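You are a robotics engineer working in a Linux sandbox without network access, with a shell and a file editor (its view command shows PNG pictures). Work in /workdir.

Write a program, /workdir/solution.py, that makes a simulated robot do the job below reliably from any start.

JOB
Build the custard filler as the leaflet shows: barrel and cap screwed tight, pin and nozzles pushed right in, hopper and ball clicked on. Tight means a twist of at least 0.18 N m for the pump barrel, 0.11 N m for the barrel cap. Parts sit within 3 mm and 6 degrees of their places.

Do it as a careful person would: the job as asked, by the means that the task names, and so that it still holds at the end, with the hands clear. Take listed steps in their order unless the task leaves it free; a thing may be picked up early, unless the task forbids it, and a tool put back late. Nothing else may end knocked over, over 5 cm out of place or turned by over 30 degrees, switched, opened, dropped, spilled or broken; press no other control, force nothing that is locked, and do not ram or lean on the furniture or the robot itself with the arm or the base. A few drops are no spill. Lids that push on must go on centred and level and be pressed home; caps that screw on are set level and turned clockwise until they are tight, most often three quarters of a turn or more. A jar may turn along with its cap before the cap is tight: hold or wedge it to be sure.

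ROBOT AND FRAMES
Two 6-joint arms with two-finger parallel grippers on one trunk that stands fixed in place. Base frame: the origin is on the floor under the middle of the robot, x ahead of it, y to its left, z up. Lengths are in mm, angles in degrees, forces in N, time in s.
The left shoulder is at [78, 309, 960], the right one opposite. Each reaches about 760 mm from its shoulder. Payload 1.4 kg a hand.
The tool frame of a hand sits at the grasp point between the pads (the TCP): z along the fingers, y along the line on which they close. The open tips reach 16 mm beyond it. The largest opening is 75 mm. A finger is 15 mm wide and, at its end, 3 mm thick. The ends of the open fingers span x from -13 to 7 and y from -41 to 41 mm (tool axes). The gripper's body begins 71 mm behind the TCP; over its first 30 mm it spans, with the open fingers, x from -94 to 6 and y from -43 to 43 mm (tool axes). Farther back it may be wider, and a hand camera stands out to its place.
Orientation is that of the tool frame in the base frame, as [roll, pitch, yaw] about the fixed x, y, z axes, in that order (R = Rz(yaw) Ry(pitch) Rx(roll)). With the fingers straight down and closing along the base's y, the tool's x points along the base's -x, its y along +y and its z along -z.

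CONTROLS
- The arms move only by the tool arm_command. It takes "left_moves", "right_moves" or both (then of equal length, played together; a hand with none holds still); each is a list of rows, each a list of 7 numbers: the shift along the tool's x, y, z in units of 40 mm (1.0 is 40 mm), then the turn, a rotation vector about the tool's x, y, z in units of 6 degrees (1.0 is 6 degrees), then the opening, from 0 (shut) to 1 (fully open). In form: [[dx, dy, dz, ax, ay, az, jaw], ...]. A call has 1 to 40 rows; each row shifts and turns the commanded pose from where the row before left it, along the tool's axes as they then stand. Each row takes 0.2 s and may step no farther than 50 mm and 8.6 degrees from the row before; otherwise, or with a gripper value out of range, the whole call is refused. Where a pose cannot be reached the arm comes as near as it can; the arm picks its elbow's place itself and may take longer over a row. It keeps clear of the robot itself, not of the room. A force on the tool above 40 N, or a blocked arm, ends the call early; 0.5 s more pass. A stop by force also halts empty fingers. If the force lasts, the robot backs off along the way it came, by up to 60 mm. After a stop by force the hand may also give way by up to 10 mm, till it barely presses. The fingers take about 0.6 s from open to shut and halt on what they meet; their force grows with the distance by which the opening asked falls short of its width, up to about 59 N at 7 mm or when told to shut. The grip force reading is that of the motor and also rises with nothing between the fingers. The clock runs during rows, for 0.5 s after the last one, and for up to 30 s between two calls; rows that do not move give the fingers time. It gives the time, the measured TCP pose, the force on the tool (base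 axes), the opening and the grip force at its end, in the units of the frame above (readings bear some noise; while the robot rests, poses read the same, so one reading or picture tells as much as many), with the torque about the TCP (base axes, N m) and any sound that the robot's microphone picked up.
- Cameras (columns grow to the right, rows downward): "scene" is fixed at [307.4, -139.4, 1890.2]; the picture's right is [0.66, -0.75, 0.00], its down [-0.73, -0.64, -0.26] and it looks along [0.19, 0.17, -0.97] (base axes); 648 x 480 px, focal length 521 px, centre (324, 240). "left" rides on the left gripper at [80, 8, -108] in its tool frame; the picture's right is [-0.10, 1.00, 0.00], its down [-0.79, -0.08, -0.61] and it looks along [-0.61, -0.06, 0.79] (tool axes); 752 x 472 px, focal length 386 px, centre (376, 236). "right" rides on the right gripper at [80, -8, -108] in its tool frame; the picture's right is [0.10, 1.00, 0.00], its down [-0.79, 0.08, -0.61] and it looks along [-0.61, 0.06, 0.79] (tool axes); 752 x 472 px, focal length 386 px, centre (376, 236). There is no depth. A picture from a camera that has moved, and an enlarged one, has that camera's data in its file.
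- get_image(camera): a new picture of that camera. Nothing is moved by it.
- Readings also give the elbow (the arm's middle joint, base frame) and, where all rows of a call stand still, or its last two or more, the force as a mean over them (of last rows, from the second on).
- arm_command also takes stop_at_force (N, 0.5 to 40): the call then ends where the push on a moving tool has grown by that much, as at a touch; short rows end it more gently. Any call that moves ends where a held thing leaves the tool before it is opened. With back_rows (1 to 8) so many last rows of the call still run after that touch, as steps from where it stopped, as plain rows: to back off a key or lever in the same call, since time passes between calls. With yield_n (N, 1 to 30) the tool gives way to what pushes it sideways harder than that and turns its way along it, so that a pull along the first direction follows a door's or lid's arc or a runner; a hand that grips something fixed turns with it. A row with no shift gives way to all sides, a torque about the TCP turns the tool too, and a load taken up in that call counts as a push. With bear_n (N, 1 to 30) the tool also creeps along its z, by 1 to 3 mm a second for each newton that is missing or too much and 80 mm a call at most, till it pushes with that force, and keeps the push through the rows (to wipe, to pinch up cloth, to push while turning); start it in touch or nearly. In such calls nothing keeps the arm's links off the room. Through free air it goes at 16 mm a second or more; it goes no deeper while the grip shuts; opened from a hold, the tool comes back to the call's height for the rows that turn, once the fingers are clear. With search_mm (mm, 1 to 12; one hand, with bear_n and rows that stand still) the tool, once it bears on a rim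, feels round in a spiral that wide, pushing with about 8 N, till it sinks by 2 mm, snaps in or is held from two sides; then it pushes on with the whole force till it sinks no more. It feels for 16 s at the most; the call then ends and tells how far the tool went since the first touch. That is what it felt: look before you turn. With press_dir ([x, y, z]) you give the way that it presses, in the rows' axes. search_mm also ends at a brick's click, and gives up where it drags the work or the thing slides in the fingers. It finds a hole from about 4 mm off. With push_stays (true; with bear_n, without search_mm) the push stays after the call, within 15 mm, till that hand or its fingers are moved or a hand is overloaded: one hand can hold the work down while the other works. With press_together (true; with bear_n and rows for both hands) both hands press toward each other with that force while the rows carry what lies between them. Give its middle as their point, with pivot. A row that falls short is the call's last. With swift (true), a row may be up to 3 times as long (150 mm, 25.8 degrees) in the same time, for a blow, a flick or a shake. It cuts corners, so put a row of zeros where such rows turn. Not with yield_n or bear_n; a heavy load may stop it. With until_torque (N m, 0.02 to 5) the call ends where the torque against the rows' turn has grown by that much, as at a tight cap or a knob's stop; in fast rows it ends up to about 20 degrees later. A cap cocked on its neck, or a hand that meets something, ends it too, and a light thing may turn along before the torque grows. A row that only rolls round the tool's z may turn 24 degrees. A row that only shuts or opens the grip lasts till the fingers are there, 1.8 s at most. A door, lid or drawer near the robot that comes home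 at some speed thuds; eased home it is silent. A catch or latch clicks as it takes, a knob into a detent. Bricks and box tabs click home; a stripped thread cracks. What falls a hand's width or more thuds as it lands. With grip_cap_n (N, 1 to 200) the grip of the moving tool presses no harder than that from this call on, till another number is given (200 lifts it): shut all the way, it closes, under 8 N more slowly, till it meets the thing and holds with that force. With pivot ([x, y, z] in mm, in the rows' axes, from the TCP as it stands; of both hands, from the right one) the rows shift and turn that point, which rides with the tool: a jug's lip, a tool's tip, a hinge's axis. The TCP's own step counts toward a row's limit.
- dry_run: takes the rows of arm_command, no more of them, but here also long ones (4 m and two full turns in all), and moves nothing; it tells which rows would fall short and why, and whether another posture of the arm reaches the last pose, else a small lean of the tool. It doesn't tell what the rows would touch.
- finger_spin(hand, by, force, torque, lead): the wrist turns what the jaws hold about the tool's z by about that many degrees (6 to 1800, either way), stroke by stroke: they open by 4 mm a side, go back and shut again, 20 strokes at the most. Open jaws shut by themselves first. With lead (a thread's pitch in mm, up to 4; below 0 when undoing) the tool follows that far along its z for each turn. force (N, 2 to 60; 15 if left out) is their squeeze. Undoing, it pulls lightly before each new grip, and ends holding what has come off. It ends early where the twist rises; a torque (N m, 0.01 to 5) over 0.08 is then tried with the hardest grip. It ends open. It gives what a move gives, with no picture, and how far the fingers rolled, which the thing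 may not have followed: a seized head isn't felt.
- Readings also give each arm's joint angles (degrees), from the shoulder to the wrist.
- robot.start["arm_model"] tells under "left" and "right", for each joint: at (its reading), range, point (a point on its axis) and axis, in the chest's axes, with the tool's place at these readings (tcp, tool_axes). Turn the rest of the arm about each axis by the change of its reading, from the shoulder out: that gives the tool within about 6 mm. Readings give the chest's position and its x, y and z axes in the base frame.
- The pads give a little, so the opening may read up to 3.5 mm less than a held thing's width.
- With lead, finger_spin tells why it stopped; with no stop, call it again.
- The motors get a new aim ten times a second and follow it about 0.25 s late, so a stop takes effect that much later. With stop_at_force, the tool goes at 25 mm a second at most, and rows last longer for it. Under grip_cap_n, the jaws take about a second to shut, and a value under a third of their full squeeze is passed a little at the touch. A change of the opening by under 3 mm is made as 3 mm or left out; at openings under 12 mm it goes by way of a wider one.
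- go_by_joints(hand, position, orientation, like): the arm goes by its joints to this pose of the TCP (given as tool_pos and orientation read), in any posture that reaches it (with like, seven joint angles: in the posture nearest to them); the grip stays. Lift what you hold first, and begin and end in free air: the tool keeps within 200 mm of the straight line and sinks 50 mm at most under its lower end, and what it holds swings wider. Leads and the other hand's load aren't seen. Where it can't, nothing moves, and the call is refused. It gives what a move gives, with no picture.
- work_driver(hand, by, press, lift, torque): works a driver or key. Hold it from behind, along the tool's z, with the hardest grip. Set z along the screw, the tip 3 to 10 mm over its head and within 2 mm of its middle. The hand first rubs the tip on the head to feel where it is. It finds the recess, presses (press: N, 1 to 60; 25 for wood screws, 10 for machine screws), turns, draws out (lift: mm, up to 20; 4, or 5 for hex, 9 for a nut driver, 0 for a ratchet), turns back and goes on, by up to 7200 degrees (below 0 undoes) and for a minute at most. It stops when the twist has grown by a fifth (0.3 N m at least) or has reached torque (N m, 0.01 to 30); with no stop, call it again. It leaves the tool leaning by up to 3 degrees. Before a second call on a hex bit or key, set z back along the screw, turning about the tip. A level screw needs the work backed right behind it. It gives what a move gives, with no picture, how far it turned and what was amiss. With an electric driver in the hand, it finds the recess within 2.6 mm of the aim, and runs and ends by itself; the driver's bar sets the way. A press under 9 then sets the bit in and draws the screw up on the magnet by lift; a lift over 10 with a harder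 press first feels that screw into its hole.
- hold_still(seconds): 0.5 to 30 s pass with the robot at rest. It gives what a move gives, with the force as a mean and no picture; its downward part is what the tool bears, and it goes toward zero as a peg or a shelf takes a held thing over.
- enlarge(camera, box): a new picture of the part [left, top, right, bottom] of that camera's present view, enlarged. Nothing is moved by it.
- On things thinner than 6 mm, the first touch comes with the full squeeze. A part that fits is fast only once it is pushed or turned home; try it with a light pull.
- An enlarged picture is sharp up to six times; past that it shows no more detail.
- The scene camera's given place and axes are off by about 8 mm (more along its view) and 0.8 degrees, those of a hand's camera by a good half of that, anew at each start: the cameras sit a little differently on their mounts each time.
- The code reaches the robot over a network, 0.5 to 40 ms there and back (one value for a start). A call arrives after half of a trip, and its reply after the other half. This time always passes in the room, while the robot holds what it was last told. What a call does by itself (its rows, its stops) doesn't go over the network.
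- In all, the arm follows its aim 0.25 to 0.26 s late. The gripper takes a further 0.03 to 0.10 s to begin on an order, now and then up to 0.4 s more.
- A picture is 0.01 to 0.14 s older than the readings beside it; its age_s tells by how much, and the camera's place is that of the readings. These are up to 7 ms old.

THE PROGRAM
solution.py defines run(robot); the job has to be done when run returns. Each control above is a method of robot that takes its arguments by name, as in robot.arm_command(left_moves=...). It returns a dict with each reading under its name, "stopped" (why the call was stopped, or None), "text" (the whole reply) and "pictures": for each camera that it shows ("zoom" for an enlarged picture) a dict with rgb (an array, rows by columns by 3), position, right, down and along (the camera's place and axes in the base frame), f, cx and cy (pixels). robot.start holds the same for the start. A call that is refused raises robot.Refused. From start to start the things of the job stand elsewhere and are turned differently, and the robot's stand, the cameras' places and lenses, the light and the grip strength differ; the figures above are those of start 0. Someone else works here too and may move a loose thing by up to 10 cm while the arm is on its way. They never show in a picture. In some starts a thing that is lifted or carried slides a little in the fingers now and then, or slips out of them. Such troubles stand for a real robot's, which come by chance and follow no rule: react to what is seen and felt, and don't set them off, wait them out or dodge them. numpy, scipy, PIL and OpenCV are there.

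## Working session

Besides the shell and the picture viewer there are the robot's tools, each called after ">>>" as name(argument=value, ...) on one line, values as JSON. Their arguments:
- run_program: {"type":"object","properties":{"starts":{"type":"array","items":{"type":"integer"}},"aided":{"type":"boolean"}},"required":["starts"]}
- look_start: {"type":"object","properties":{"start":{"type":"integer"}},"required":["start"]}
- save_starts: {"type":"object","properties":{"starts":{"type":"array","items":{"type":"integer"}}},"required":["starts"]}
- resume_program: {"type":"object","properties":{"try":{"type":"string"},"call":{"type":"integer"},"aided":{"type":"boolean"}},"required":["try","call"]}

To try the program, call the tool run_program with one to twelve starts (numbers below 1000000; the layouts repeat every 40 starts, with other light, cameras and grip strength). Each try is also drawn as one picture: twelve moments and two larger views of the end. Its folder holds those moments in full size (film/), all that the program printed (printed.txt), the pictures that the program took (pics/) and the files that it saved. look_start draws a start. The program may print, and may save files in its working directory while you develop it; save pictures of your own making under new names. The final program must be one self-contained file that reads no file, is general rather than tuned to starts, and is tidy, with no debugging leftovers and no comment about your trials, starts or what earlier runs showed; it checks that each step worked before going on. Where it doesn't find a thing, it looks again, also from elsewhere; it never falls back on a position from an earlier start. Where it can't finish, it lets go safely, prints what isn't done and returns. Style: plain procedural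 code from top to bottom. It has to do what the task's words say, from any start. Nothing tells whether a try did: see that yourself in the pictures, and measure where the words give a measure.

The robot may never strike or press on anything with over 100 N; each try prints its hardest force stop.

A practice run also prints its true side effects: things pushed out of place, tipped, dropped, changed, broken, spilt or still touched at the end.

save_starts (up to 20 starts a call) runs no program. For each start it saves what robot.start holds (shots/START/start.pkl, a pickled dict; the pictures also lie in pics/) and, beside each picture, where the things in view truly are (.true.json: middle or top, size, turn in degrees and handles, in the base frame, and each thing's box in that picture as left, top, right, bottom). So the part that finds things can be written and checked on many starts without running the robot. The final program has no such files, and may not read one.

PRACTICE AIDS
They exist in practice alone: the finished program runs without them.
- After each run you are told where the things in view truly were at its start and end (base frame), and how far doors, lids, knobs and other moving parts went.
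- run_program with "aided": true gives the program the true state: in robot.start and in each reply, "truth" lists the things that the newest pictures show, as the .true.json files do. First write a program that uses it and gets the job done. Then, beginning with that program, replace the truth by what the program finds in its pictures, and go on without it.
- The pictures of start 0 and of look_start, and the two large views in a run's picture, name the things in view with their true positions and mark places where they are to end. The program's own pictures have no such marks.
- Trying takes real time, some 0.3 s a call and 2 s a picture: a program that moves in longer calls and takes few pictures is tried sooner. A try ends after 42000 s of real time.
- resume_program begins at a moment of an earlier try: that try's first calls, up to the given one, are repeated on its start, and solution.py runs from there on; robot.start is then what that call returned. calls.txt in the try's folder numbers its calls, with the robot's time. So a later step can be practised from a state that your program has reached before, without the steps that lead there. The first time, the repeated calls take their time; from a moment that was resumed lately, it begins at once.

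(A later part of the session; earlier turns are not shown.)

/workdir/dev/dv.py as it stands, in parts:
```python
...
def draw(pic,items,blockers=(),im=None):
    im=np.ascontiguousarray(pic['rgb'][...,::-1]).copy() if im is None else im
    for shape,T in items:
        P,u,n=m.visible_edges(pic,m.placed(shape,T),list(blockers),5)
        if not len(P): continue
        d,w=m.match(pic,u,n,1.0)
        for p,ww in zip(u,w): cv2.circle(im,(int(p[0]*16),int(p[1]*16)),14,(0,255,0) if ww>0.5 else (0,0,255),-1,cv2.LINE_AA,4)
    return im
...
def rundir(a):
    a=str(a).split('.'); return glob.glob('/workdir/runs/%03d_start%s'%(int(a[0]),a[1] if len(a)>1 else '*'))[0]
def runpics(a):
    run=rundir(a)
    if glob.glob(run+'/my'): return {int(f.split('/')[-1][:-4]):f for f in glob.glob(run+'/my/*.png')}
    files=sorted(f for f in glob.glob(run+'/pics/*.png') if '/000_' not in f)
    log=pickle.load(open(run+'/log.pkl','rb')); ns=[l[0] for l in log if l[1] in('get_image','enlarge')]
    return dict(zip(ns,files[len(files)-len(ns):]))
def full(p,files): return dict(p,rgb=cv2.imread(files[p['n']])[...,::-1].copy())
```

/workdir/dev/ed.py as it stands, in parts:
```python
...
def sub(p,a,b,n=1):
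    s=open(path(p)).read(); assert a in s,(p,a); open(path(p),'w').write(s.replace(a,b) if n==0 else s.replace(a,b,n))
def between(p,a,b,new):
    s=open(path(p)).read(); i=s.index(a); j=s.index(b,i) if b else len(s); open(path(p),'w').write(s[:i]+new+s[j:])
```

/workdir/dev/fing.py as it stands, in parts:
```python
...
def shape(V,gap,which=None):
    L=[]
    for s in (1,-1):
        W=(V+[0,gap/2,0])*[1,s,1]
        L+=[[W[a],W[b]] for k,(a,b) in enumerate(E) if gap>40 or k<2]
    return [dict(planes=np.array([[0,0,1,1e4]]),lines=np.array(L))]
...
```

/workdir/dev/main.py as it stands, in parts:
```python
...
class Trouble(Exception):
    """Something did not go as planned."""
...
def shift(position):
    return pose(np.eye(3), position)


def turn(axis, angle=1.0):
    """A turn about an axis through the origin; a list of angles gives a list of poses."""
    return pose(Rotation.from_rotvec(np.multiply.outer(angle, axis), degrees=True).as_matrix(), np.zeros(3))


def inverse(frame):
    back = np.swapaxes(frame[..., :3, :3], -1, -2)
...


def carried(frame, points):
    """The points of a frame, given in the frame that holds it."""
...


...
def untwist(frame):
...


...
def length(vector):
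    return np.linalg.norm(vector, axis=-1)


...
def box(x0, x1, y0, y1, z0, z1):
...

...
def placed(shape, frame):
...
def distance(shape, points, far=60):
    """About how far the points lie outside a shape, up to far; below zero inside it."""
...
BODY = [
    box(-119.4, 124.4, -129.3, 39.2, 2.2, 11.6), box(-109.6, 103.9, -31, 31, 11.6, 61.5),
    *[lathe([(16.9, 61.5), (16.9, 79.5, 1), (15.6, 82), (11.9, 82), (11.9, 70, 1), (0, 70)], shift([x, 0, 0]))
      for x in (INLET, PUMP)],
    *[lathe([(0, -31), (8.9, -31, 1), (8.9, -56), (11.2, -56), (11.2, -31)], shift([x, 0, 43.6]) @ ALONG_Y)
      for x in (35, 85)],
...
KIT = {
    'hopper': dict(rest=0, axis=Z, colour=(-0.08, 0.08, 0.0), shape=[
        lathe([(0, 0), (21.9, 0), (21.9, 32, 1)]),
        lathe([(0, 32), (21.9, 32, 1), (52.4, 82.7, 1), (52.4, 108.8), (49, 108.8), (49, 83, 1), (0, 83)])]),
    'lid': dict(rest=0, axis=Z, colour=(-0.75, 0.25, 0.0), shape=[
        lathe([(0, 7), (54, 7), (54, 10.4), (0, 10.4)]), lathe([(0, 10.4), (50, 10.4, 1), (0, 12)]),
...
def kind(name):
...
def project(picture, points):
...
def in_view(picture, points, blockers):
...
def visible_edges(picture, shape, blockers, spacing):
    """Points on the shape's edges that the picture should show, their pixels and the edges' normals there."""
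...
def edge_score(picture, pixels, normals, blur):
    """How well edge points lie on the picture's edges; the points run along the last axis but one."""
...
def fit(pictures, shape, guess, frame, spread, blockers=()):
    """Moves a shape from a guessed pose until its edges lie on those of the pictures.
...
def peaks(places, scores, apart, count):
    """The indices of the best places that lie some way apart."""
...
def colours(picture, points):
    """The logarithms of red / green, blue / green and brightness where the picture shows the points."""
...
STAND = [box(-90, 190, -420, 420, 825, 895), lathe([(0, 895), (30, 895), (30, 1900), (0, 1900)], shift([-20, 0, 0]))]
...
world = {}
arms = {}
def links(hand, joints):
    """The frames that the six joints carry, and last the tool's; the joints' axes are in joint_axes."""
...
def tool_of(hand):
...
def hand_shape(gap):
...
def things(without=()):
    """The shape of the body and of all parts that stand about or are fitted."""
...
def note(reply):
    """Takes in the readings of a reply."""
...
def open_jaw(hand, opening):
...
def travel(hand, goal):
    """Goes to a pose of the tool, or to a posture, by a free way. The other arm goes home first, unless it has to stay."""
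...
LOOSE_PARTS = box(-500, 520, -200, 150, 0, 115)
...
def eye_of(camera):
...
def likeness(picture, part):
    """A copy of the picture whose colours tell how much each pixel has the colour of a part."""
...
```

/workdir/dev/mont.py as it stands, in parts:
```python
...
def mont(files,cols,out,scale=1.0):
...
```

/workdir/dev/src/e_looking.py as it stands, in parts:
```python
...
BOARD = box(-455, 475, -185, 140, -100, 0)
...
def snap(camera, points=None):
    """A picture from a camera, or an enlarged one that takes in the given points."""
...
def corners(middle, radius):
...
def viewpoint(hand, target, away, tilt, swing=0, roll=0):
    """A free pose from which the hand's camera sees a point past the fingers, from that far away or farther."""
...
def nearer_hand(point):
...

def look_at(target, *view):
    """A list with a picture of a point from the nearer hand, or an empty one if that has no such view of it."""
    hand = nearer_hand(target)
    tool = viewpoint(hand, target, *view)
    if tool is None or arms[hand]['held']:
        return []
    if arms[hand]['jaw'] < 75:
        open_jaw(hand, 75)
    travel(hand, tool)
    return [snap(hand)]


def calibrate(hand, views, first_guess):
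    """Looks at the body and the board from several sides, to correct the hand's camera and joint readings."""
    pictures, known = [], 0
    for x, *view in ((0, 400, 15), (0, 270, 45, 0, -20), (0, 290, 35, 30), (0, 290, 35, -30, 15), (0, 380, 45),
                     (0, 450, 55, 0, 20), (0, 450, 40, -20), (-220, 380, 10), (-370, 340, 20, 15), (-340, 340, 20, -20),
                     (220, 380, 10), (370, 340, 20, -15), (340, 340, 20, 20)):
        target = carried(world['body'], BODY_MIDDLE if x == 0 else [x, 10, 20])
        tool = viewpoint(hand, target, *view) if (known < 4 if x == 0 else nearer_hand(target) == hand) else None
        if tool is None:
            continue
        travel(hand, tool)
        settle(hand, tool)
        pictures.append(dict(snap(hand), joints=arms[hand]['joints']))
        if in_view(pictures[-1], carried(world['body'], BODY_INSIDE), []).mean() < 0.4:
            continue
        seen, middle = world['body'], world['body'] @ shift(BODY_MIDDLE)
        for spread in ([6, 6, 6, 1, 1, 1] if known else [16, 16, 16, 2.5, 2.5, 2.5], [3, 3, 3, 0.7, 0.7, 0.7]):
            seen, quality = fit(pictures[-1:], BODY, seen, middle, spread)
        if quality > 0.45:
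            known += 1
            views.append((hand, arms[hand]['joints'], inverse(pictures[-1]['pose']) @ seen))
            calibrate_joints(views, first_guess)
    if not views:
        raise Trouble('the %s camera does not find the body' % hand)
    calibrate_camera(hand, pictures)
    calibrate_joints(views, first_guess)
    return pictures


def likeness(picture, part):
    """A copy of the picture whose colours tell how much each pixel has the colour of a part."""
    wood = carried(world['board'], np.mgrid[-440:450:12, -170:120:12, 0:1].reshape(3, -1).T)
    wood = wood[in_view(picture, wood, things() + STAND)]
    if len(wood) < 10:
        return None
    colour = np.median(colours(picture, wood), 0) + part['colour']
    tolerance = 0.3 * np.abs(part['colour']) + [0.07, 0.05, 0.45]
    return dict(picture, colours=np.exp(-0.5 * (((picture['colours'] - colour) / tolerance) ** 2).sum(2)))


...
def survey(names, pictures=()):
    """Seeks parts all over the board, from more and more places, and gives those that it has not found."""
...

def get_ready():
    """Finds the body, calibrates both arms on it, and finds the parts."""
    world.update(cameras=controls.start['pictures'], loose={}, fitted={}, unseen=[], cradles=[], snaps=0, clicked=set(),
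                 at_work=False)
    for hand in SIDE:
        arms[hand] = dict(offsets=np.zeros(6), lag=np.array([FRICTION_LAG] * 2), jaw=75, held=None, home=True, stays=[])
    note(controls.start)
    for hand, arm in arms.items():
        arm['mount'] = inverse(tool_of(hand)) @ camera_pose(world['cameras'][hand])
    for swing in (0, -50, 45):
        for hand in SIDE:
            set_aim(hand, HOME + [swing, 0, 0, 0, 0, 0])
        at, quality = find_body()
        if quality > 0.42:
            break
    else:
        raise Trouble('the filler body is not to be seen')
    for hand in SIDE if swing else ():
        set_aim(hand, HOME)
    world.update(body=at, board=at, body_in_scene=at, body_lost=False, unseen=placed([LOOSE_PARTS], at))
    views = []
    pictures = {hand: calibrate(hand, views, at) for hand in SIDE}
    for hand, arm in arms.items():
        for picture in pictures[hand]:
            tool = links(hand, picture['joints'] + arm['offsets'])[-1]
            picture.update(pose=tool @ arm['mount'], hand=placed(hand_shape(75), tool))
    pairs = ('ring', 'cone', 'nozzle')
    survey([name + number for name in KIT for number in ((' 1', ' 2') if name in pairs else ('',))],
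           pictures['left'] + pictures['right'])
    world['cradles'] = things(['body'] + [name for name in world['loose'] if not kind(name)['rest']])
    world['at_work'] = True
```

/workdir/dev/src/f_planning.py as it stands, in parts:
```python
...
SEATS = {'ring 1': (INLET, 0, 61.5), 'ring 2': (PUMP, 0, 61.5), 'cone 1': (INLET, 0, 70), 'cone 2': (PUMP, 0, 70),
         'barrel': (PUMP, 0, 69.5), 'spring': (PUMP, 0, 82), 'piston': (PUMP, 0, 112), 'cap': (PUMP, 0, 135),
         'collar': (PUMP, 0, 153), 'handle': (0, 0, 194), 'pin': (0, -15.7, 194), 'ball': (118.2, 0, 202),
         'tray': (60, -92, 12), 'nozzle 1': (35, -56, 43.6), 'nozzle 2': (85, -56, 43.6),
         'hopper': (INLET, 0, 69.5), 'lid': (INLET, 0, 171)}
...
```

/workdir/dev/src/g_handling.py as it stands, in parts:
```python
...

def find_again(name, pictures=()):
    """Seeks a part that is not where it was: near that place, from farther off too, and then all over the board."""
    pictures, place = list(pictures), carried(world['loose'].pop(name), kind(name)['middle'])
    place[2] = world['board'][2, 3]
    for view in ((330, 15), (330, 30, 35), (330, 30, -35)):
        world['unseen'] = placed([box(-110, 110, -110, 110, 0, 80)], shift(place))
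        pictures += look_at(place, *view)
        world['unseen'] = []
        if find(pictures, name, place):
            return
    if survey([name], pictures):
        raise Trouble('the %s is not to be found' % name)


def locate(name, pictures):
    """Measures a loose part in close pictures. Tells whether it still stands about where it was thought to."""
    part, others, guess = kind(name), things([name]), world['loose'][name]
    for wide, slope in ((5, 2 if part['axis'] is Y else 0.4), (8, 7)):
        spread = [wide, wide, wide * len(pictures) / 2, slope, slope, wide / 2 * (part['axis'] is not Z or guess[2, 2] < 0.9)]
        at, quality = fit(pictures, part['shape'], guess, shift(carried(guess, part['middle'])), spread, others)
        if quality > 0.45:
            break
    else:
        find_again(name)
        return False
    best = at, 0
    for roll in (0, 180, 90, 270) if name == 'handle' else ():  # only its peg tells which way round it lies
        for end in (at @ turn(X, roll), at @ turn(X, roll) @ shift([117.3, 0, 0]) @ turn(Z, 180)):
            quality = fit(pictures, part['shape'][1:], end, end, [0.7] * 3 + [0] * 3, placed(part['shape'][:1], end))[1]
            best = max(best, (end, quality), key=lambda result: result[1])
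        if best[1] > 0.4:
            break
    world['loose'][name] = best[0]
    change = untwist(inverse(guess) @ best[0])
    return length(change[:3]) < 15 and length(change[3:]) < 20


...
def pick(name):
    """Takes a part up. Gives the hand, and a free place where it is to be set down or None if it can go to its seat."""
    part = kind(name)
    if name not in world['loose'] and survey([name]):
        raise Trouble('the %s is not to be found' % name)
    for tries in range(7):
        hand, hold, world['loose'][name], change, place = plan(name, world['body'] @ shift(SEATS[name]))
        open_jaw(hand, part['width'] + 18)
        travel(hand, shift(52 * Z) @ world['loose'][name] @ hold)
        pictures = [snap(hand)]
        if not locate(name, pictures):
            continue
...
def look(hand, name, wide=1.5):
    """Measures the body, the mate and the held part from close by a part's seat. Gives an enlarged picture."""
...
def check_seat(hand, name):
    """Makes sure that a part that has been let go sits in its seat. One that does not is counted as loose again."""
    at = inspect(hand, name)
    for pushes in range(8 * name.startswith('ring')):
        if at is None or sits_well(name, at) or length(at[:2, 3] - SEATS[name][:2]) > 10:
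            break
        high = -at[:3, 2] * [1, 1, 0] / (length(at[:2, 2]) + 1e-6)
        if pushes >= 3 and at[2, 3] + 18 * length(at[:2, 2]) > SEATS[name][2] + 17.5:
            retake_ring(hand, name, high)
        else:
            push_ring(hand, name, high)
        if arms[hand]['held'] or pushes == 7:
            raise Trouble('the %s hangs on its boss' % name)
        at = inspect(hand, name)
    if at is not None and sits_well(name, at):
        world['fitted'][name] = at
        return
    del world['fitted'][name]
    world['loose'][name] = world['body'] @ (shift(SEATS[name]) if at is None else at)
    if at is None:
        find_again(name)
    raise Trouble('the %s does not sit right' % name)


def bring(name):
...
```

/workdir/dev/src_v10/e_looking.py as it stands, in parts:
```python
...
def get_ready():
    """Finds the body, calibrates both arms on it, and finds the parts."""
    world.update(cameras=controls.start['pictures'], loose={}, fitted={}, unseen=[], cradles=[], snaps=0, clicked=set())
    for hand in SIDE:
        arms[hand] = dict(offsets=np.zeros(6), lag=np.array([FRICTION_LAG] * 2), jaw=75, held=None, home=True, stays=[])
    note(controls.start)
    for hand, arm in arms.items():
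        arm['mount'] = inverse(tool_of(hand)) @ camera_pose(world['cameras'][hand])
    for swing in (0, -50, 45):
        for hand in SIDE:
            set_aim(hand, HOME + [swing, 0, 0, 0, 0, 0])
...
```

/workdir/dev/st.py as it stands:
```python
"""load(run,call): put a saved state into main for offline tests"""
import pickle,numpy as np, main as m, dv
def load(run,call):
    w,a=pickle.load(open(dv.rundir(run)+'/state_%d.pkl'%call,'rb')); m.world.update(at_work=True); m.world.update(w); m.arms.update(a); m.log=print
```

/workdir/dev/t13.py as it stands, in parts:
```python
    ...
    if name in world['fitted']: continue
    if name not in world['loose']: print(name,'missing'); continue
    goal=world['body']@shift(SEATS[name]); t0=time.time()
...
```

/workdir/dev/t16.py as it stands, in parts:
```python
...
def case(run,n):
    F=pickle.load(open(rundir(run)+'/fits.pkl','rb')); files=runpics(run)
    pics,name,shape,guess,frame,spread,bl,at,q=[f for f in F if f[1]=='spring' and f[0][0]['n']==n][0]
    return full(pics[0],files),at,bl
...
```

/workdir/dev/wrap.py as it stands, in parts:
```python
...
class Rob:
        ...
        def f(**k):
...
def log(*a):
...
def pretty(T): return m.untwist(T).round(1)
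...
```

View /workdir/view/m.png

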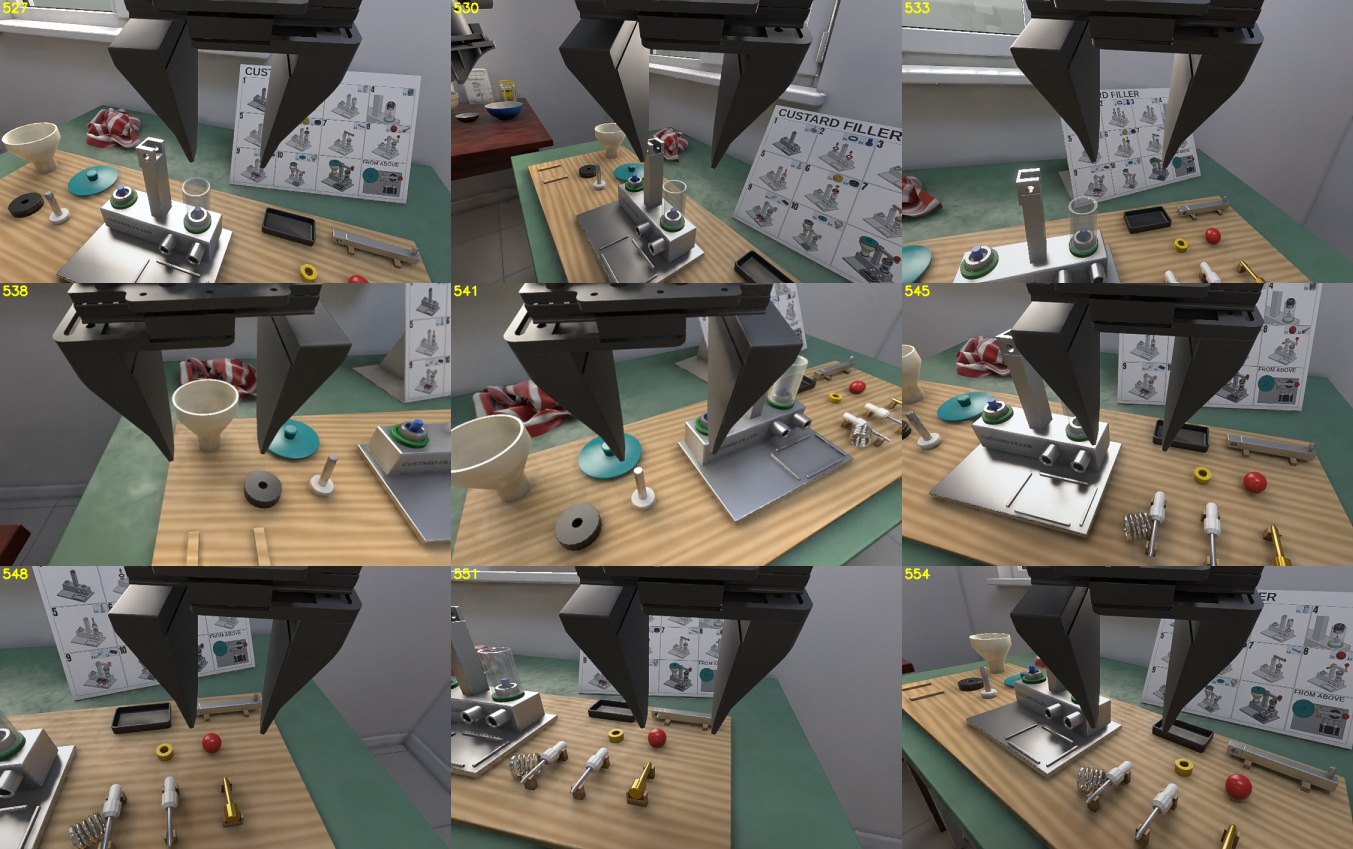

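```bash
cd /workdir/dev; python3 t21.py 61.7 519 spring 538 541 545 548 | tail -n +2; cp ../view/m.png ../view/m1.png; python3 t21.py 61.7 519 spring 551 554 | tail -n +2;  python3 -c "
import cv2,numpy as np
a,b=cv2.imread('/workdir/view/m1.png'),cv2.imread('/workdir/view/m.png'); w=max(a.shape[1],b.shape[1]); p=lambda x:np.pad(x,((0,0),(0,w-x.shape[1]),(0,0)))
cv2.imwrite('/workdir/view/m.png',np.vstack([p(a),p(b)]))"; python3 - <<'EOF'
import pickle,dv
for run,nm in(('61.7','return spring'),('61.19','pivot pin')):
    L=pickle.load(open(dv.rundir(run)+'/log.pkl','rb'))
    print([ (l[0],x) for l in L for x in l[3].get('truth') or [] if x['name']==nm][-1:])
EOF
```

```text
0.40 0.9s [ 191.  -101.2    5.5   15.5   13.    -0.4]
0.44 3.4s [-236.2  -51.2    7.7   47.8   75.3   95.5]
0.42 0.5s [ -51.1 -131.5    9.7   -1.1  -23.9   -0. ]
0.41 2.3s [-188.3  -66.9   15.2   39.4  109.5  100. ]
[(780, {'name': 'return spring', 'centre': [455.0, -241.0, 767.0], 'size': [32.0, 32.0, 30.0], 'yaw': 26.0, 'tilt': 90, 'foot_top_z': [748.0, 787.0]})]
[(1224, {'name': 'pivot pin', 'centre': [428.0, -268.0, 769.0], 'size': [18.0, 18.0, 58.0], 'yaw': -78.0, 'tilt': 108, 'foot_top_z': [748.0, 790.0]})]
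```

View /workdir/view/m.png

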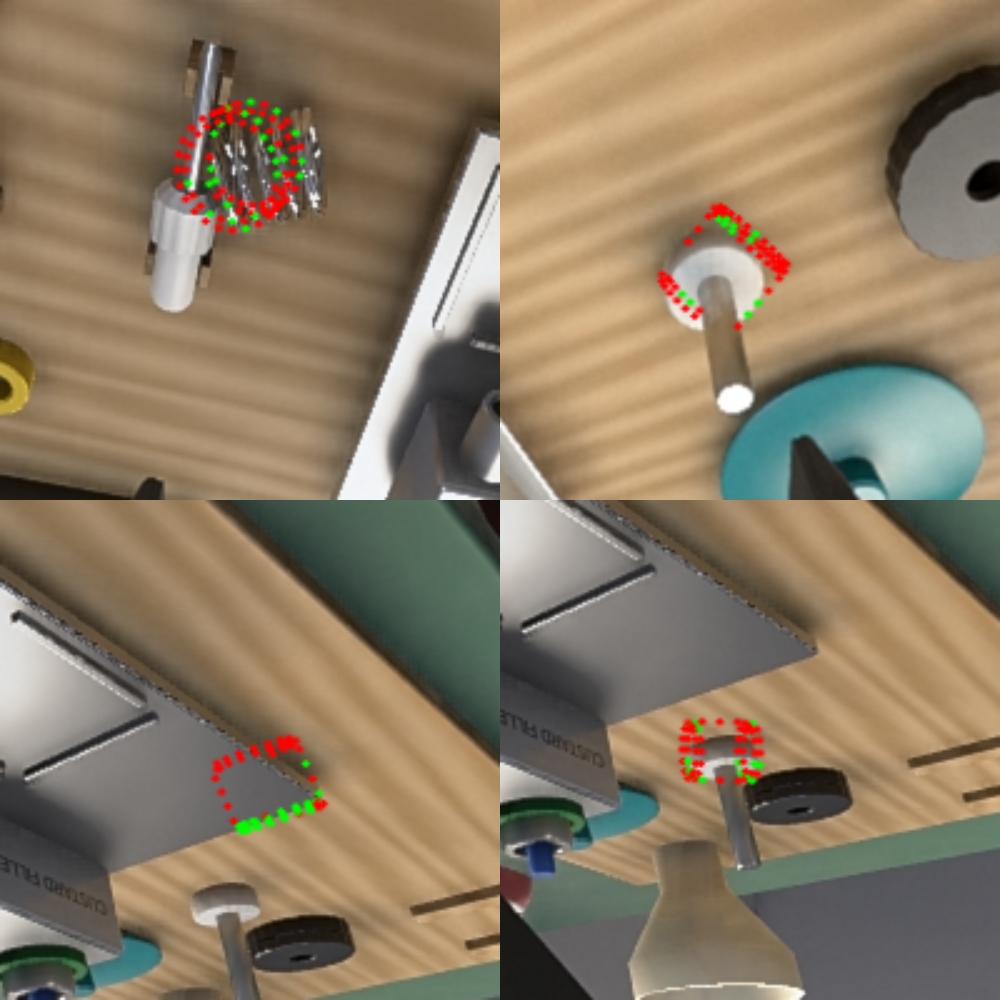

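```bash
cd /workdir/dev; cat > fallen.py <<'EOF'
import st, sys, time, pickle, numpy as np, main as m, dv, cv2
from main import *
import wrap
def load(run,call,name):
    st.load(run,call); m.pretty=wrap.pretty
    L=pickle.load(open(dv.rundir(run)+'/log.pkl','rb')); files=dv.runpics(run); pics={}
    for n,fn,k,r in L:
        if 'left_tool_pos' in r and 'left_joint angles' in r: note(r)
        if fn=='get_image' and call<n<call+90 and k['camera']!='scene':
            h=k['camera']; c=world['cameras'][h]
            pics[n]=dict(f=c['f'],cx=c['cx'],cy=c['cy'],n=n,rgb=cv2.imread(files[n])[...,::-1].copy(),pose=eye_of(h),hand=placed(hand_shape(arms[h]['gap']),tool_of(h)))
    for a in arms.values(): a['held']=None
    world['loose'].pop(name,None)
    return pics
def crop(p,name,at,r=70,size=330):
    im=dv.draw(p,[(kind(name)['shape'],at)],things([name])); c=project(p,carried(at,kind(name)['middle'])).astype(int).clip([r,r],[752-r,472-r])
    return cv2.resize(im[c[1]-r:c[1]+r,c[0]-r:c[0]+r],(size,size))[::-1,::-1]
EOF
cat > t22.py <<'EOF'
from fallen import *
ims=[]
for run,call,name,ns,guess in (('61.7',519,'spring',(545,548,551,554),shift([176,-98,16])@turn(Z,90)@turn(X,90)@shift([0,0,-15])),('61.19',893,'pin',(919,922,925,949),shift([351,-100,13])@turn(X,18))):
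    pics=load(run,call,name); part=kind(name); row=[]
    for n in ns:
        p=pics[n]; best=None,0
        for yaw in (-30,0,30) if name=='spring' else (0,):
            g=world['board']@guess; c=shift(carried(g,part['middle'])); g=c@turn(Z,yaw)@inverse(c)@g
            best=max(best,fit([p],part['shape'],g,c,[6,6,3,8,8,10],things([name])),key=lambda r:r[1])
        at,q=best; like=likeness(p,part)
        print(name,n,round(q,2),wrap.pretty(inverse(world['board'])@at),carried(inverse(world['board'])@at,part['middle']).round(),[colours(like,carried(at,part[k])).mean().round(2) for k in('inside','around')],length(p['pose'][:3,3]-at[:3,3]).round())
        row.append(crop(p,name,at,50))
    ims.append(np.hstack(row))
cv2.imwrite('/workdir/view/m.png',np.vstack(ims))
EOF
python3 t22.py
```

```text
spring 545 0.38 [ 176.8 -106.5   13.7   52.    83.    91. ] [ 189. -100.   16.] [np.float64(0.74), np.float64(0.32)] 325.0
spring 548 0.43 [ 171.  -110.1   14.3   57.8   92.5   84.3] [ 184. -103.   14.] [np.float64(0.6), np.float64(0.28)] 349.0
spring 551 0.32 [ 169.6 -109.6   15.6   44.5  106.3   96.8] [179. -99.  15.] [np.float64(0.56), np.float64(0.38)] 403.0
spring 554 0.45 [ 168.  -103.4   10.3   58.1   75.1   82.5] [181. -99.  13.] [np.float64(0.73), np.float64(0.44)] 335.0
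pin 919 0.48 [352.7 -98.5  14.5  18.8   0.   -1.2] [353. -92.  17.] [np.float64(0.54), np.float64(0.19)] 167.0
pin 922 0.34 [ 352.1 -108.3   13.    -0.1   -0.4    4.6] [ 352. -101.   14.] [np.float64(0.28), np.float64(0.14)] 332.0
pin 925 0.31 [ 353.6 -115.6    8.3   21.1   -0.1    1.2] [ 353. -109.   11.] [np.float64(0.04), np.float64(0.03)] 459.0Traceback (most recent call last):
  File "/workdir/dev/t22.py", line 11, in <module>
    print(name,n,round(q,2),wrap.pretty(inverse(world['board'])@at),carried(inverse(world['board'])@at,part['middle']).round(),[colours(like,carried(at,part[k])).mean().round(2) for k in('inside','around')],length(p['pose'][:3,3]-at[:3,3]).round())
                                        ~~~~~~~~~~~~~~~~~~~~~~~^~~
ValueError: matmul: Input operand 1 does not have enough dimensions (has 0, gufunc core with signature (n?,k),(k,m?)->(n?,m?) requires 1)
```

View /workdir/view/m.png

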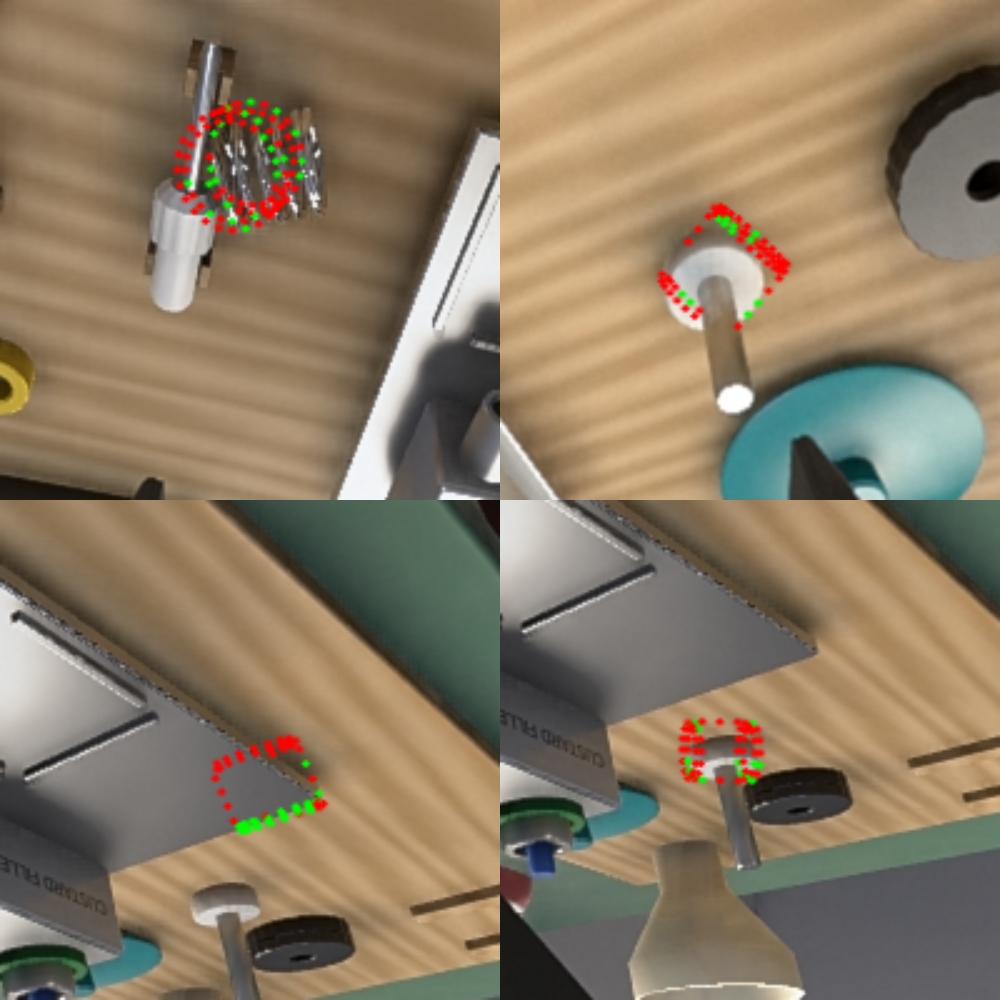

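```bash
cd /workdir/dev; cp -r src src_v11; python3 - <<'EOF'
from ed import *
between('e_looking.py',"def look_at(","def calibrate(",'''def look_at(target, *view):
    """A list with an enlarged picture of a point from the nearer hand, or an empty one if that has no such view."""
    hand = nearer_hand(target)
    tool = viewpoint(hand, target, *view)
    if tool is None or arms[hand]['held']:
        return []
    if arms[hand]['jaw'] < 75:
        open_jaw(hand, 75)
    travel(hand, tool)
    return [dict(snap(hand, corners(target, 75)), wood=wood_colour(snap(hand)))]


''')
between('e_looking.py',"def likeness(","def get_ready(",'''def wood_colour(picture):
    wood = carried(world['board'], np.mgrid[-440:450:12, -170:120:12, 0:1].reshape(3, -1).T)
    wood = wood[in_view(picture, wood, things() + STAND)]
    return np.median(colours(picture, wood), 0) if len(wood) >= 10 else None


def likeness(picture, part):
    """A copy of the picture whose colours tell how much each pixel has the colour of a part."""
    colours(picture, Z)
    off = (picture['colours'] - picture['wood'] - part['colour']) / (0.3 * np.abs(part['colour']) + [0.07, 0.05, 0.45])
    return dict(picture, colours=np.exp(-0.5 * (off ** 2).sum(2)))


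def contrast(like, part, at, places=np.zeros(3)):
    """How much more a part's colour shows inside its outline than around it, with its pose shifted to each place."""
    return sum(sign * colours(like, places[..., None, :] + carried(at, part[key])).mean(-1)
               for sign, key in ((1, 'inside'), (-1, 'around')))


def confirm(views, name, at, slope):
    """Fits a loose part in the views that show it best. Gives its pose, and how well its edges and colour agree."""
    part, others, worths = kind(name), things([name]) + STAND, []
    shares = [in_view(picture, carried(at, part['skin']), others).mean() for picture, _ in views]
    order = np.argsort([length(picture['pose'][:3, 3] - at[:3, 3]) for picture, _ in views])
    for picture, like in [views[k] for k in order if shares[k] > max(0.6 - slope / 50, max(shares) - 0.15 - slope)][:3]:
        wide = 3 if worths else 4 + 0.15 * length(part['skin'] - part['middle']).max()
        spread = [wide, wide, 1.5 + slope / 4, slope, slope, 0 if part['axis'] is Z and at[2, 2] > 0.9 else wide / 2 + slope]
        at, quality = fit([picture], part['shape'], at, shift(carried(at, part['middle'])), spread, others)
        worths.append(quality + 0.5 * contrast(like, part, at))
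    apart = distance(others, carried(at, part['skin'])).min() > -1 - slope / 2
    return at, apart * (sum(worths) + 0.1) / (len(worths) + 0.25)


def views_of(pictures, name):
    return [(picture, likeness(picture, kind(name))) for picture in pictures if picture['wood'] is not None]


def search(pictures, name, fallen):
    """Seeks a part in pictures. Gives a pose, and how well it fits.

    A part that stands on the board as it was laid out is sought by its colour. One that may have fallen is sought in
    every lie, on the table and on the body too, and by its edges as well.
    """
    part, others, views = kind(name), things([name]) + STAND, views_of(pictures, name)
    step = 90 if not fallen else 6 if name == 'handle' else 15
    facings = np.array([world['board'] @ turn(Z, yaw) @ lie for lie in part['lies'][:None if fallen else 1]
                        for yaw in range(0, 360, 360 if part['axis'] is Z and lie[2, 2] > 0.9 else step)])
    middles = facings[:, :3] @ [*part['middle'], 1]
    facings = shift(-middles * [1, 1, 0] - world['board'][2, 3] * Z) @ facings
    places = np.mgrid[-560:580:4, -290:200:4, 0:1].reshape(3, -1).T
    inland = -distance([BOARD], places - 50 * Z)
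    places = carried(world['board'], places - np.outer(12 * (inland < 0), Z))[(inland > 15) | fallen]
    for level, rise in ((6, 11.6), (30, 50)):  # on the body's plate and block
        places[distance(placed(BODY[:2], world['body']), places + level * Z) < 0, 2] += rise * fallen
    up = (middles[:, 2].min() - world['board'][2, 3]) * Z
    places = places[distance(others, places + up) > (2 if fallen else 8)]
    scores, counts = np.zeros((len(facings), len(places))), np.full(len(places), 0.3)
    for picture, like in views:
        seen = in_view(picture, places + up, others)
        counts += seen
        if not fallen:
            seen &= colours(dict(like, colours=cv2.dilate(like['colours'], np.ones((25, 25)))), places + up) > 0.4
        for facing, row in zip(facings, scores if seen.any() else ()):
            row[seen] += contrast(like, part, facing, places[seen])
            if fallen:
                centre = np.median(places[seen], 0)
                points, _, normals = visible_edges(dict(picture, hand=[]), placed(part['shape'], shift(centre) @ facing), [], 12)
                pixels = project(picture, places[seen, None] + (points - centre))
                row[seen] += 1.5 * edge_score(picture, pixels, normals, 6) / (len(points) + 5)
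    best = None, 0
    for k in peaks(places, scores.max(0) / counts, 20, 3 if fallen else 6):
        near = np.flatnonzero(length(places - places[k]) < 13)
        for way in peaks(facings[:, :3, :3].reshape(-1, 9), scores[:, near].max(1), 0.6, 4 if fallen else 2):
            at = shift(places[near[(scores[way] / counts)[near].argmax()]]) @ facings[way]
            best = max(best, confirm(views, name, at, 8 * fallen), key=lambda result: result[1])
    return best


def find_again(name, near):
    """Seeks a part in close pictures of spot after spot, the nearest first. Two views have to agree on it."""
    world['loose'].pop(name, None)
    world['unseen'] = placed([box(-500, 520, -200, 150, 0, np.ptp(kind(name)['edges'][:, 2]))], world['board'])
    spots = carried(world['board'], np.mgrid[-495:530:113, -230:131:90, 10:11].reshape(3, -1).T)
    spots = np.vstack([[*near[:2], spots[0, 2]], spots])
    ways, best = ((250, 15, 0), (250, 35, 25), (250, 35, -25)), (None, 0.5)
    for count, (spot, k) in enumerate(sorted(itertools.product(spots, range(3)),
                                             key=lambda look: length(look[0] - spots[0]) + 140 * look[1])[:70]):
        pictures = look_at(spot, *ways[k])
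        at, worth = search(pictures, name, True)
        if worth > best[1]:
            middle = carried(at, kind(name)['middle'])
            more = look_at(middle, *ways[k - 1]) or look_at(middle, *ways[k - 2])
            results = [confirm(views_of(pictures + more, name), name, guess, 8) for guess in (at, search(more, name, True)[0])
                       if guess is not None and length(carried(guess, kind(name)['middle']) - middle) < 25]
            best = max(best, *results, key=lambda result: result[1])
            log('  candidate', name, count, round(worth, 2), [round(result[1], 2) for result in results])  #dev
        if best[1] > max(0.51, 0.66 - 0.015 * count):
            break
    world['unseen'] = []
    if best[0] is None:
        raise Trouble('the %s is not to be found' % name)
    world['loose'][name] = best[0]


''')
between('e_looking.py',"""    for hand, arm in arms.items():
        for picture in pictures[hand]:""",None,'''    for hand, arm in arms.items():
        for picture in pictures[hand]:
            tool = links(hand, picture['joints'] + arm['offsets'])[-1]
            picture.update(pose=tool @ arm['mount'], hand=placed(hand_shape(75), tool))
            picture['wood'] = wood_colour(picture)
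    names = [name + number for name in KIT for number in ((' 1', ' 2') if name + ' 1' in SEATS else ('',))]
    for name in names:
        at, worth = search(pictures['left'] + pictures['right'], name, False)
        world['loose'].update({name: at} if worth > 0.55 else {})
    for name in names:
        if name not in world['loose']:
            find_again(name, world['board'][:3, 3])
    world['cradles'] = things(['body'] + [name for name in names if not kind(name)['rest']])
    world['unseen'] = []


''')
sub('e_looking.py',""", snaps=0, clicked=set(),
                 at_work=False)""",""", snaps=0, clicked=set())""")
between('g_handling.py',"def find_again(","def locate(","")
sub('g_handling.py',"        find_again(name)\n        return False","        find_again(name, guess[:3, 3])\n        return False")
sub('g_handling.py',"""    if name not in world['loose'] and survey([name]):""","""    if name not in world['loose']:""")
sub('g_handling.py',"""    world['loose'][name] = world['body'] @ (shift(SEATS[name]) if at is None else at)
    if at is None:
        find_again(name)
""","""    if at is None:
        find_again(name, carried(world['body'], SEATS[name]))
    else:
        world['loose'][name] = world['body'] @ at
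""")
sub('h_job.py',"            find_again(name)","            find_again(name, world['loose'][name][:3, 3])")
EOF
python3 build.py; grep -n "at_work\|survey\|LOOSE_PARTS" src/*.py; tail -c 600 src/e_looking.py; head -5 src/f_planning.py
```

```text
src/e_looking.py:6:LOOSE_PARTS = box(-500, 520, -200, 150, 0, 115)
src/e_looking.py:269:    world.update(body=at, board=at, body_in_scene=at, body_lost=False, unseen=placed([LOOSE_PARTS], at))
t'], hand=placed(hand_shape(75), tool))
            picture['wood'] = wood_colour(picture)
    names = [name + number for name in KIT for number in ((' 1', ' 2') if name + ' 1' in SEATS else ('',))]
    for name in names:
        at, worth = search(pictures['left'] + pictures['right'], name, False)
        world['loose'].update({name: at} if worth > 0.55 else {})
    for name in names:
        if name not in world['loose']:
            find_again(name, world['board'][:3, 3])
    world['cradles'] = things(['body'] + [name for name in names if not kind(name)['rest']])
    world['unseen'] = []


# ---------------------------------------------------------------- choosing grasps

FINGERTIP, FINGER_CORNER = np.array([1, 0, 15.0]), np.array([7, 0, 15.5])

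# The leaflet's order, and each part's seat in the body's frame.
```

```bash
cd /workdir/dev; python3 - <<'EOF'
from ed import *
sub('e_looking.py',"LOOSE_PARTS = box(-500, 520, -200, 150, 0, 115)\n","")
sub('e_looking.py',"""    world['unseen'] = placed([box(-500, 520, -200, 150, 0, np.ptp(kind(name)['edges'][:, 2]))], world['board'])
""","""    mind_unseen()
""")
sub('e_looking.py',"def look_at(",'''def mind_unseen():
    """Keeps the arms as high over the board as the tallest part whose place is not known."""
    height = max(np.ptp(kind(name)['edges'][:, 2]) for name in SEATS if name not in {**world['loose'], **world['fitted']})
    world['unseen'] = placed([box(-500, 520, -200, 150, 0, height + 5)], world['board'])


def look_at(''')
sub('e_looking.py',", body_lost=False, unseen=placed([LOOSE_PARTS], at))\n",", body_lost=False)\n    mind_unseen()\n")
sub('e_looking.py',"""    names = [name + number for name in KIT for number in ((' 1', ' 2') if name + ' 1' in SEATS else ('',))]
""","""    names = sorted(SEATS, key=lambda name: list(KIT).index(name.split()[0]))  # the plainest first
""")
EOF
python3 build.py; cat > t23.py <<'EOF'
import st, sys, time, pickle, glob, numpy as np, main as m, dv, cv2
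from main import *
import wrap
for run in sys.argv[1:]:
    d=dv.rundir(run); call=min(int(f.split('_')[-1][:-4]) for f in glob.glob(d+'/state_*.pkl')); st.load(run,call)
    F=pickle.load(open(d+'/fits.pkl','rb')); files=dv.runpics(run)
    pics=[dv.full(p,files) for p in next(f for f in F if f[5] is None)[0]]
    old=world['loose']; world['loose']={}; t0=time.time(); out=[]
    for p in pics: p['wood']=wood_colour(p)
    for name in sorted(SEATS, key=lambda name: list(KIT).index(name.split()[0])):
        at,w=search(pics,name,False)
        if w>0.55: world['loose'][name]=at
        out.append('%s %.2f/%s'%(name,w,'-' if at is None else '%.0f'%min(length(at[:3,3]-v[:3,3])+(kind(name)['axis'] is not Z and name!='tray')*length(untwist(inverse(at)@v)[3:])/3 for k,v in old.items() if k.split()[0]==name.split()[0])))
    print(run,'%.0fs'%(time.time()-t0),' '.join(out))
EOF
python3 t23.py 61.4 61.7 59.6 > /tmp/a1 2>&1 & python3 t23.py 61.12 61.19 59.17 59.10 > /tmp/a2 2>&1; wait; cat /tmp/a1 /tmp/a2
```

```text
61.4 29s hopper 0.80/0 lid 0.81/0 tray 0.89/0 handle 0.62/12 cap 0.88/0 ball 0.84/0 ring 1 0.95/0 ring 2 0.94/1 collar 0.87/0 cone 1 0.89/2 cone 2 0.86/1 pin 0.67/0 nozzle 1 0.78/0 nozzle 2 0.67/0 piston 0.82/0 spring 0.74/0 barrel 0.66/2
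61.7 36s hopper 0.82/1 lid 0.79/0 tray 0.88/0 handle 0.65/5 cap 0.88/1 ball 0.83/1 ring 1 0.87/0 ring 2 0.75/1 collar 0.83/1 cone 1 0.83/2 cone 2 0.80/0 pin 0.62/1 nozzle 1 0.76/0 nozzle 2 0.72/0 piston 0.84/0 spring 0.75/0 barrel 0.67/0
59.6 37s hopper 0.80/0 lid 0.80/0 tray 0.86/0 handle 0.74/0 cap 0.90/0 ball 0.82/0 ring 1 0.88/1 ring 2 0.79/1 collar 0.85/0 cone 1 0.91/2 cone 2 0.87/0 pin 0.67/0 nozzle 1 0.77/0 nozzle 2 0.73/5 piston 0.86/0 spring 0.75/1 barrel 0.66/0
61.12 32s hopper 0.81/0 lid 0.77/0 tray 0.91/0 handle 0.73/11 cap 0.86/0 ball 0.84/1 ring 1 0.87/0 ring 2 0.74/5 collar 0.88/1 cone 1 0.80/0 cone 2 0.82/0 pin 0.72/3 nozzle 1 0.79/0 nozzle 2 0.76/0 piston 0.81/0 spring 0.73/3 barrel 0.67/0
61.19 37s hopper 0.76/0 lid 0.80/0 tray 0.85/4 handle 0.63/12 cap 0.89/0 ball 0.80/1 ring 1 0.83/0 ring 2 0.84/0 collar 0.74/0 cone 1 0.87/0 cone 2 0.82/0 pin 0.65/0 nozzle 1 0.76/0 nozzle 2 0.69/6 piston 0.84/0 spring 0.70/0 barrel 0.66/0
59.17 35s hopper 0.78/1 lid 0.73/0 tray 0.91/0 handle 0.65/174 cap 0.86/0 ball 0.87/1 ring 1 0.91/0 ring 2 0.87/0 collar 0.87/0 cone 1 0.76/0 cone 2 0.77/1 pin 0.62/0 nozzle 1 0.64/1 nozzle 2 0.49/76 piston 0.80/2 spring 0.72/1 barrel 0.74/0
59.10 22s hopper 0.80/0 lid 0.79/0 tray 0.90/2 handle 0.61/183 cap 0.92/0 ball 0.84/0 ring 1 0.86/0 ring 2 0.80/0 collar 0.87/0 cone 1 0.89/0 cone 2 0.84/3 pin 0.70/0 nozzle 1 0.76/0 nozzle 2 0.74/0 piston 0.85/1 spring 0.73/2 barrel 0.64/0
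```

```bash
cd /workdir/dev; cat > t24.py <<'EOF'
import st, sys, time, pickle, glob, numpy as np, main as m, dv, cv2
from main import *
import wrap
cf=m.confirm
def c2(views,name,at,slope):
    r=cf(views,name,at,slope); print('   ',name,wrap.pretty(inverse(world['board'])@at),'->',wrap.pretty(inverse(world['board'])@r[0]),round(r[1],2)) if r[1]>0.4 else 0; return r
m.confirm=c2
run=sys.argv[1]
d=dv.rundir(run); call=min(int(f.split('_')[-1][:-4]) for f in glob.glob(d+'/state_*.pkl')); st.load(run,call)
F=pickle.load(open(d+'/fits.pkl','rb')); files=dv.runpics(run)
pics=[dv.full(p,files) for p in next(f for f in F if f[5] is None)[0]]
for p in pics: p['wood']=wood_colour(p)
ims=[]
for name in sys.argv[2:]:
    old=world['loose'].pop(name); print(name,'old',wrap.pretty(inverse(world['board'])@old))
    at,w=search(pics,name,False); world['loose'][name]=old
    c=carried(old,kind(name)['middle'])
    P=sorted([p for p in pics if in_view(p,carried(old,kind(name)['skin']),things([name])).mean()>0.6],key=lambda p:length(p['pose'][:3,3]-c))[:3]
    for p in P:
        im=dv.draw(p,[(kind(name)['shape'],at)],things([name])); u=project(p,c).astype(int).clip([100,100],[650,370]); ims.append(cv2.resize(im[u[1]-100:u[1]+100,u[0]-100:u[0]+100],None,fx=2,fy=2)[::-1,::-1])
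dv.mont(ims,3,'/workdir/view/m.png',1)
EOF
python3 t24.py 59.10 handle; python3 t24.py 59.17 handle "nozzle 2"
```

```text
handle old [316.6  91.6  18.1   0.    0.    0.5]
    handle [336.5 101.   16.    0.    0.    0. ] -> [323.   99.2  14.5   0.    0.    0.3] 0.61
    handle [447.5 103.   16.    0.    0.  180. ] -> [ 438.9  103.4   13.5   -0.    -0.  -177.9] 0.61
    handle [455.5 103.   16.    0.    0.  180. ] -> [ 439.   103.7   13.4   -0.    -0.  -177.9] 0.61
    handle [344.5 101.   16.    0.    0.    0. ] -> [323.1  99.3  14.5   0.    0.    0.3] 0.61
    handle [280.5 101.   16.    0.    0.    0. ] -> [306.7  99.5  13.6   0.    0.    0.8] 0.57
    handle [403.5 103.   16.    0.    0.  180. ] -> [ 439.2  100.9   13.9   -0.    -0.  -179.1] 0.61
    handle [431.5 103.   16.    0.    0.  180. ] -> [ 414.7  100.9   13.8   -0.    -0.  -179.2] 0.53
    handle [324.5 101.   16.    0.    0.    0. ] -> [296.3  98.8  14.7   0.    0.    2. ] 0.56
handle old [322.5 100.9  13.7   0.    0.    1.2]
    handle [475.5 111.   16.    0.    0.  180. ] -> [ 441.   113.6   15.1   -0.    -0.  -177.8] 0.62
    handle [360.5 109.   16.    0.    0.    0. ] -> [330.8 111.8  13.9   0.    0.    1.7] 0.61
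    handle [491.5 111.   16.    0.    0.  180. ] -> [ 441.4  113.8   14.9   -0.    -0.  -177.6] 0.6
    handle [376.5 101.   16.    0.    0.    0. ] -> [329.4 108.7  13.4   0.    0.    2.6] 0.54
    handle [423.5 107.   16.    0.    0.  180. ] -> [ 436.4  111.9   15.5   -0.    -0.  -177.4] 0.64
    handle [324.5 109.   16.    0.    0.    0. ] -> [329.9 111.4  14.1   0.    0.    1.7] 0.6
    handle [435.5 103.   16.    0.    0.  180. ] -> [ 436.8  109.7   18.    -0.    -0.  -177.9] 0.65
    handle [328.5 109.   16.    0.    0.    0. ] -> [330.  111.4  14.1   0.    0.    1.7] 0.6
    handle [495.5 115.   16.    0.    0.  180. ] -> [ 441.5  113.9   14.8   -0.    -0.  -177.5] 0.6
    handle [384.5 113.   16.    0.    0.    0. ] -> [327.9 109.2  13.3   0.    0.    2. ] 0.55
nozzle 2 old [207.6 -73.7  20.2   0.    0.    1. ]
    nozzle 2 [209.4 -71.4  20.    0.    0.    0. ] -> [216.2 -71.6  15.9   0.    0.    3.9] 0.47
    nozzle 2 [209.4 -79.4  20.    0.    0.    0. ] -> [216.6 -71.3  16.1   0.    0.    2.3] 0.47
```

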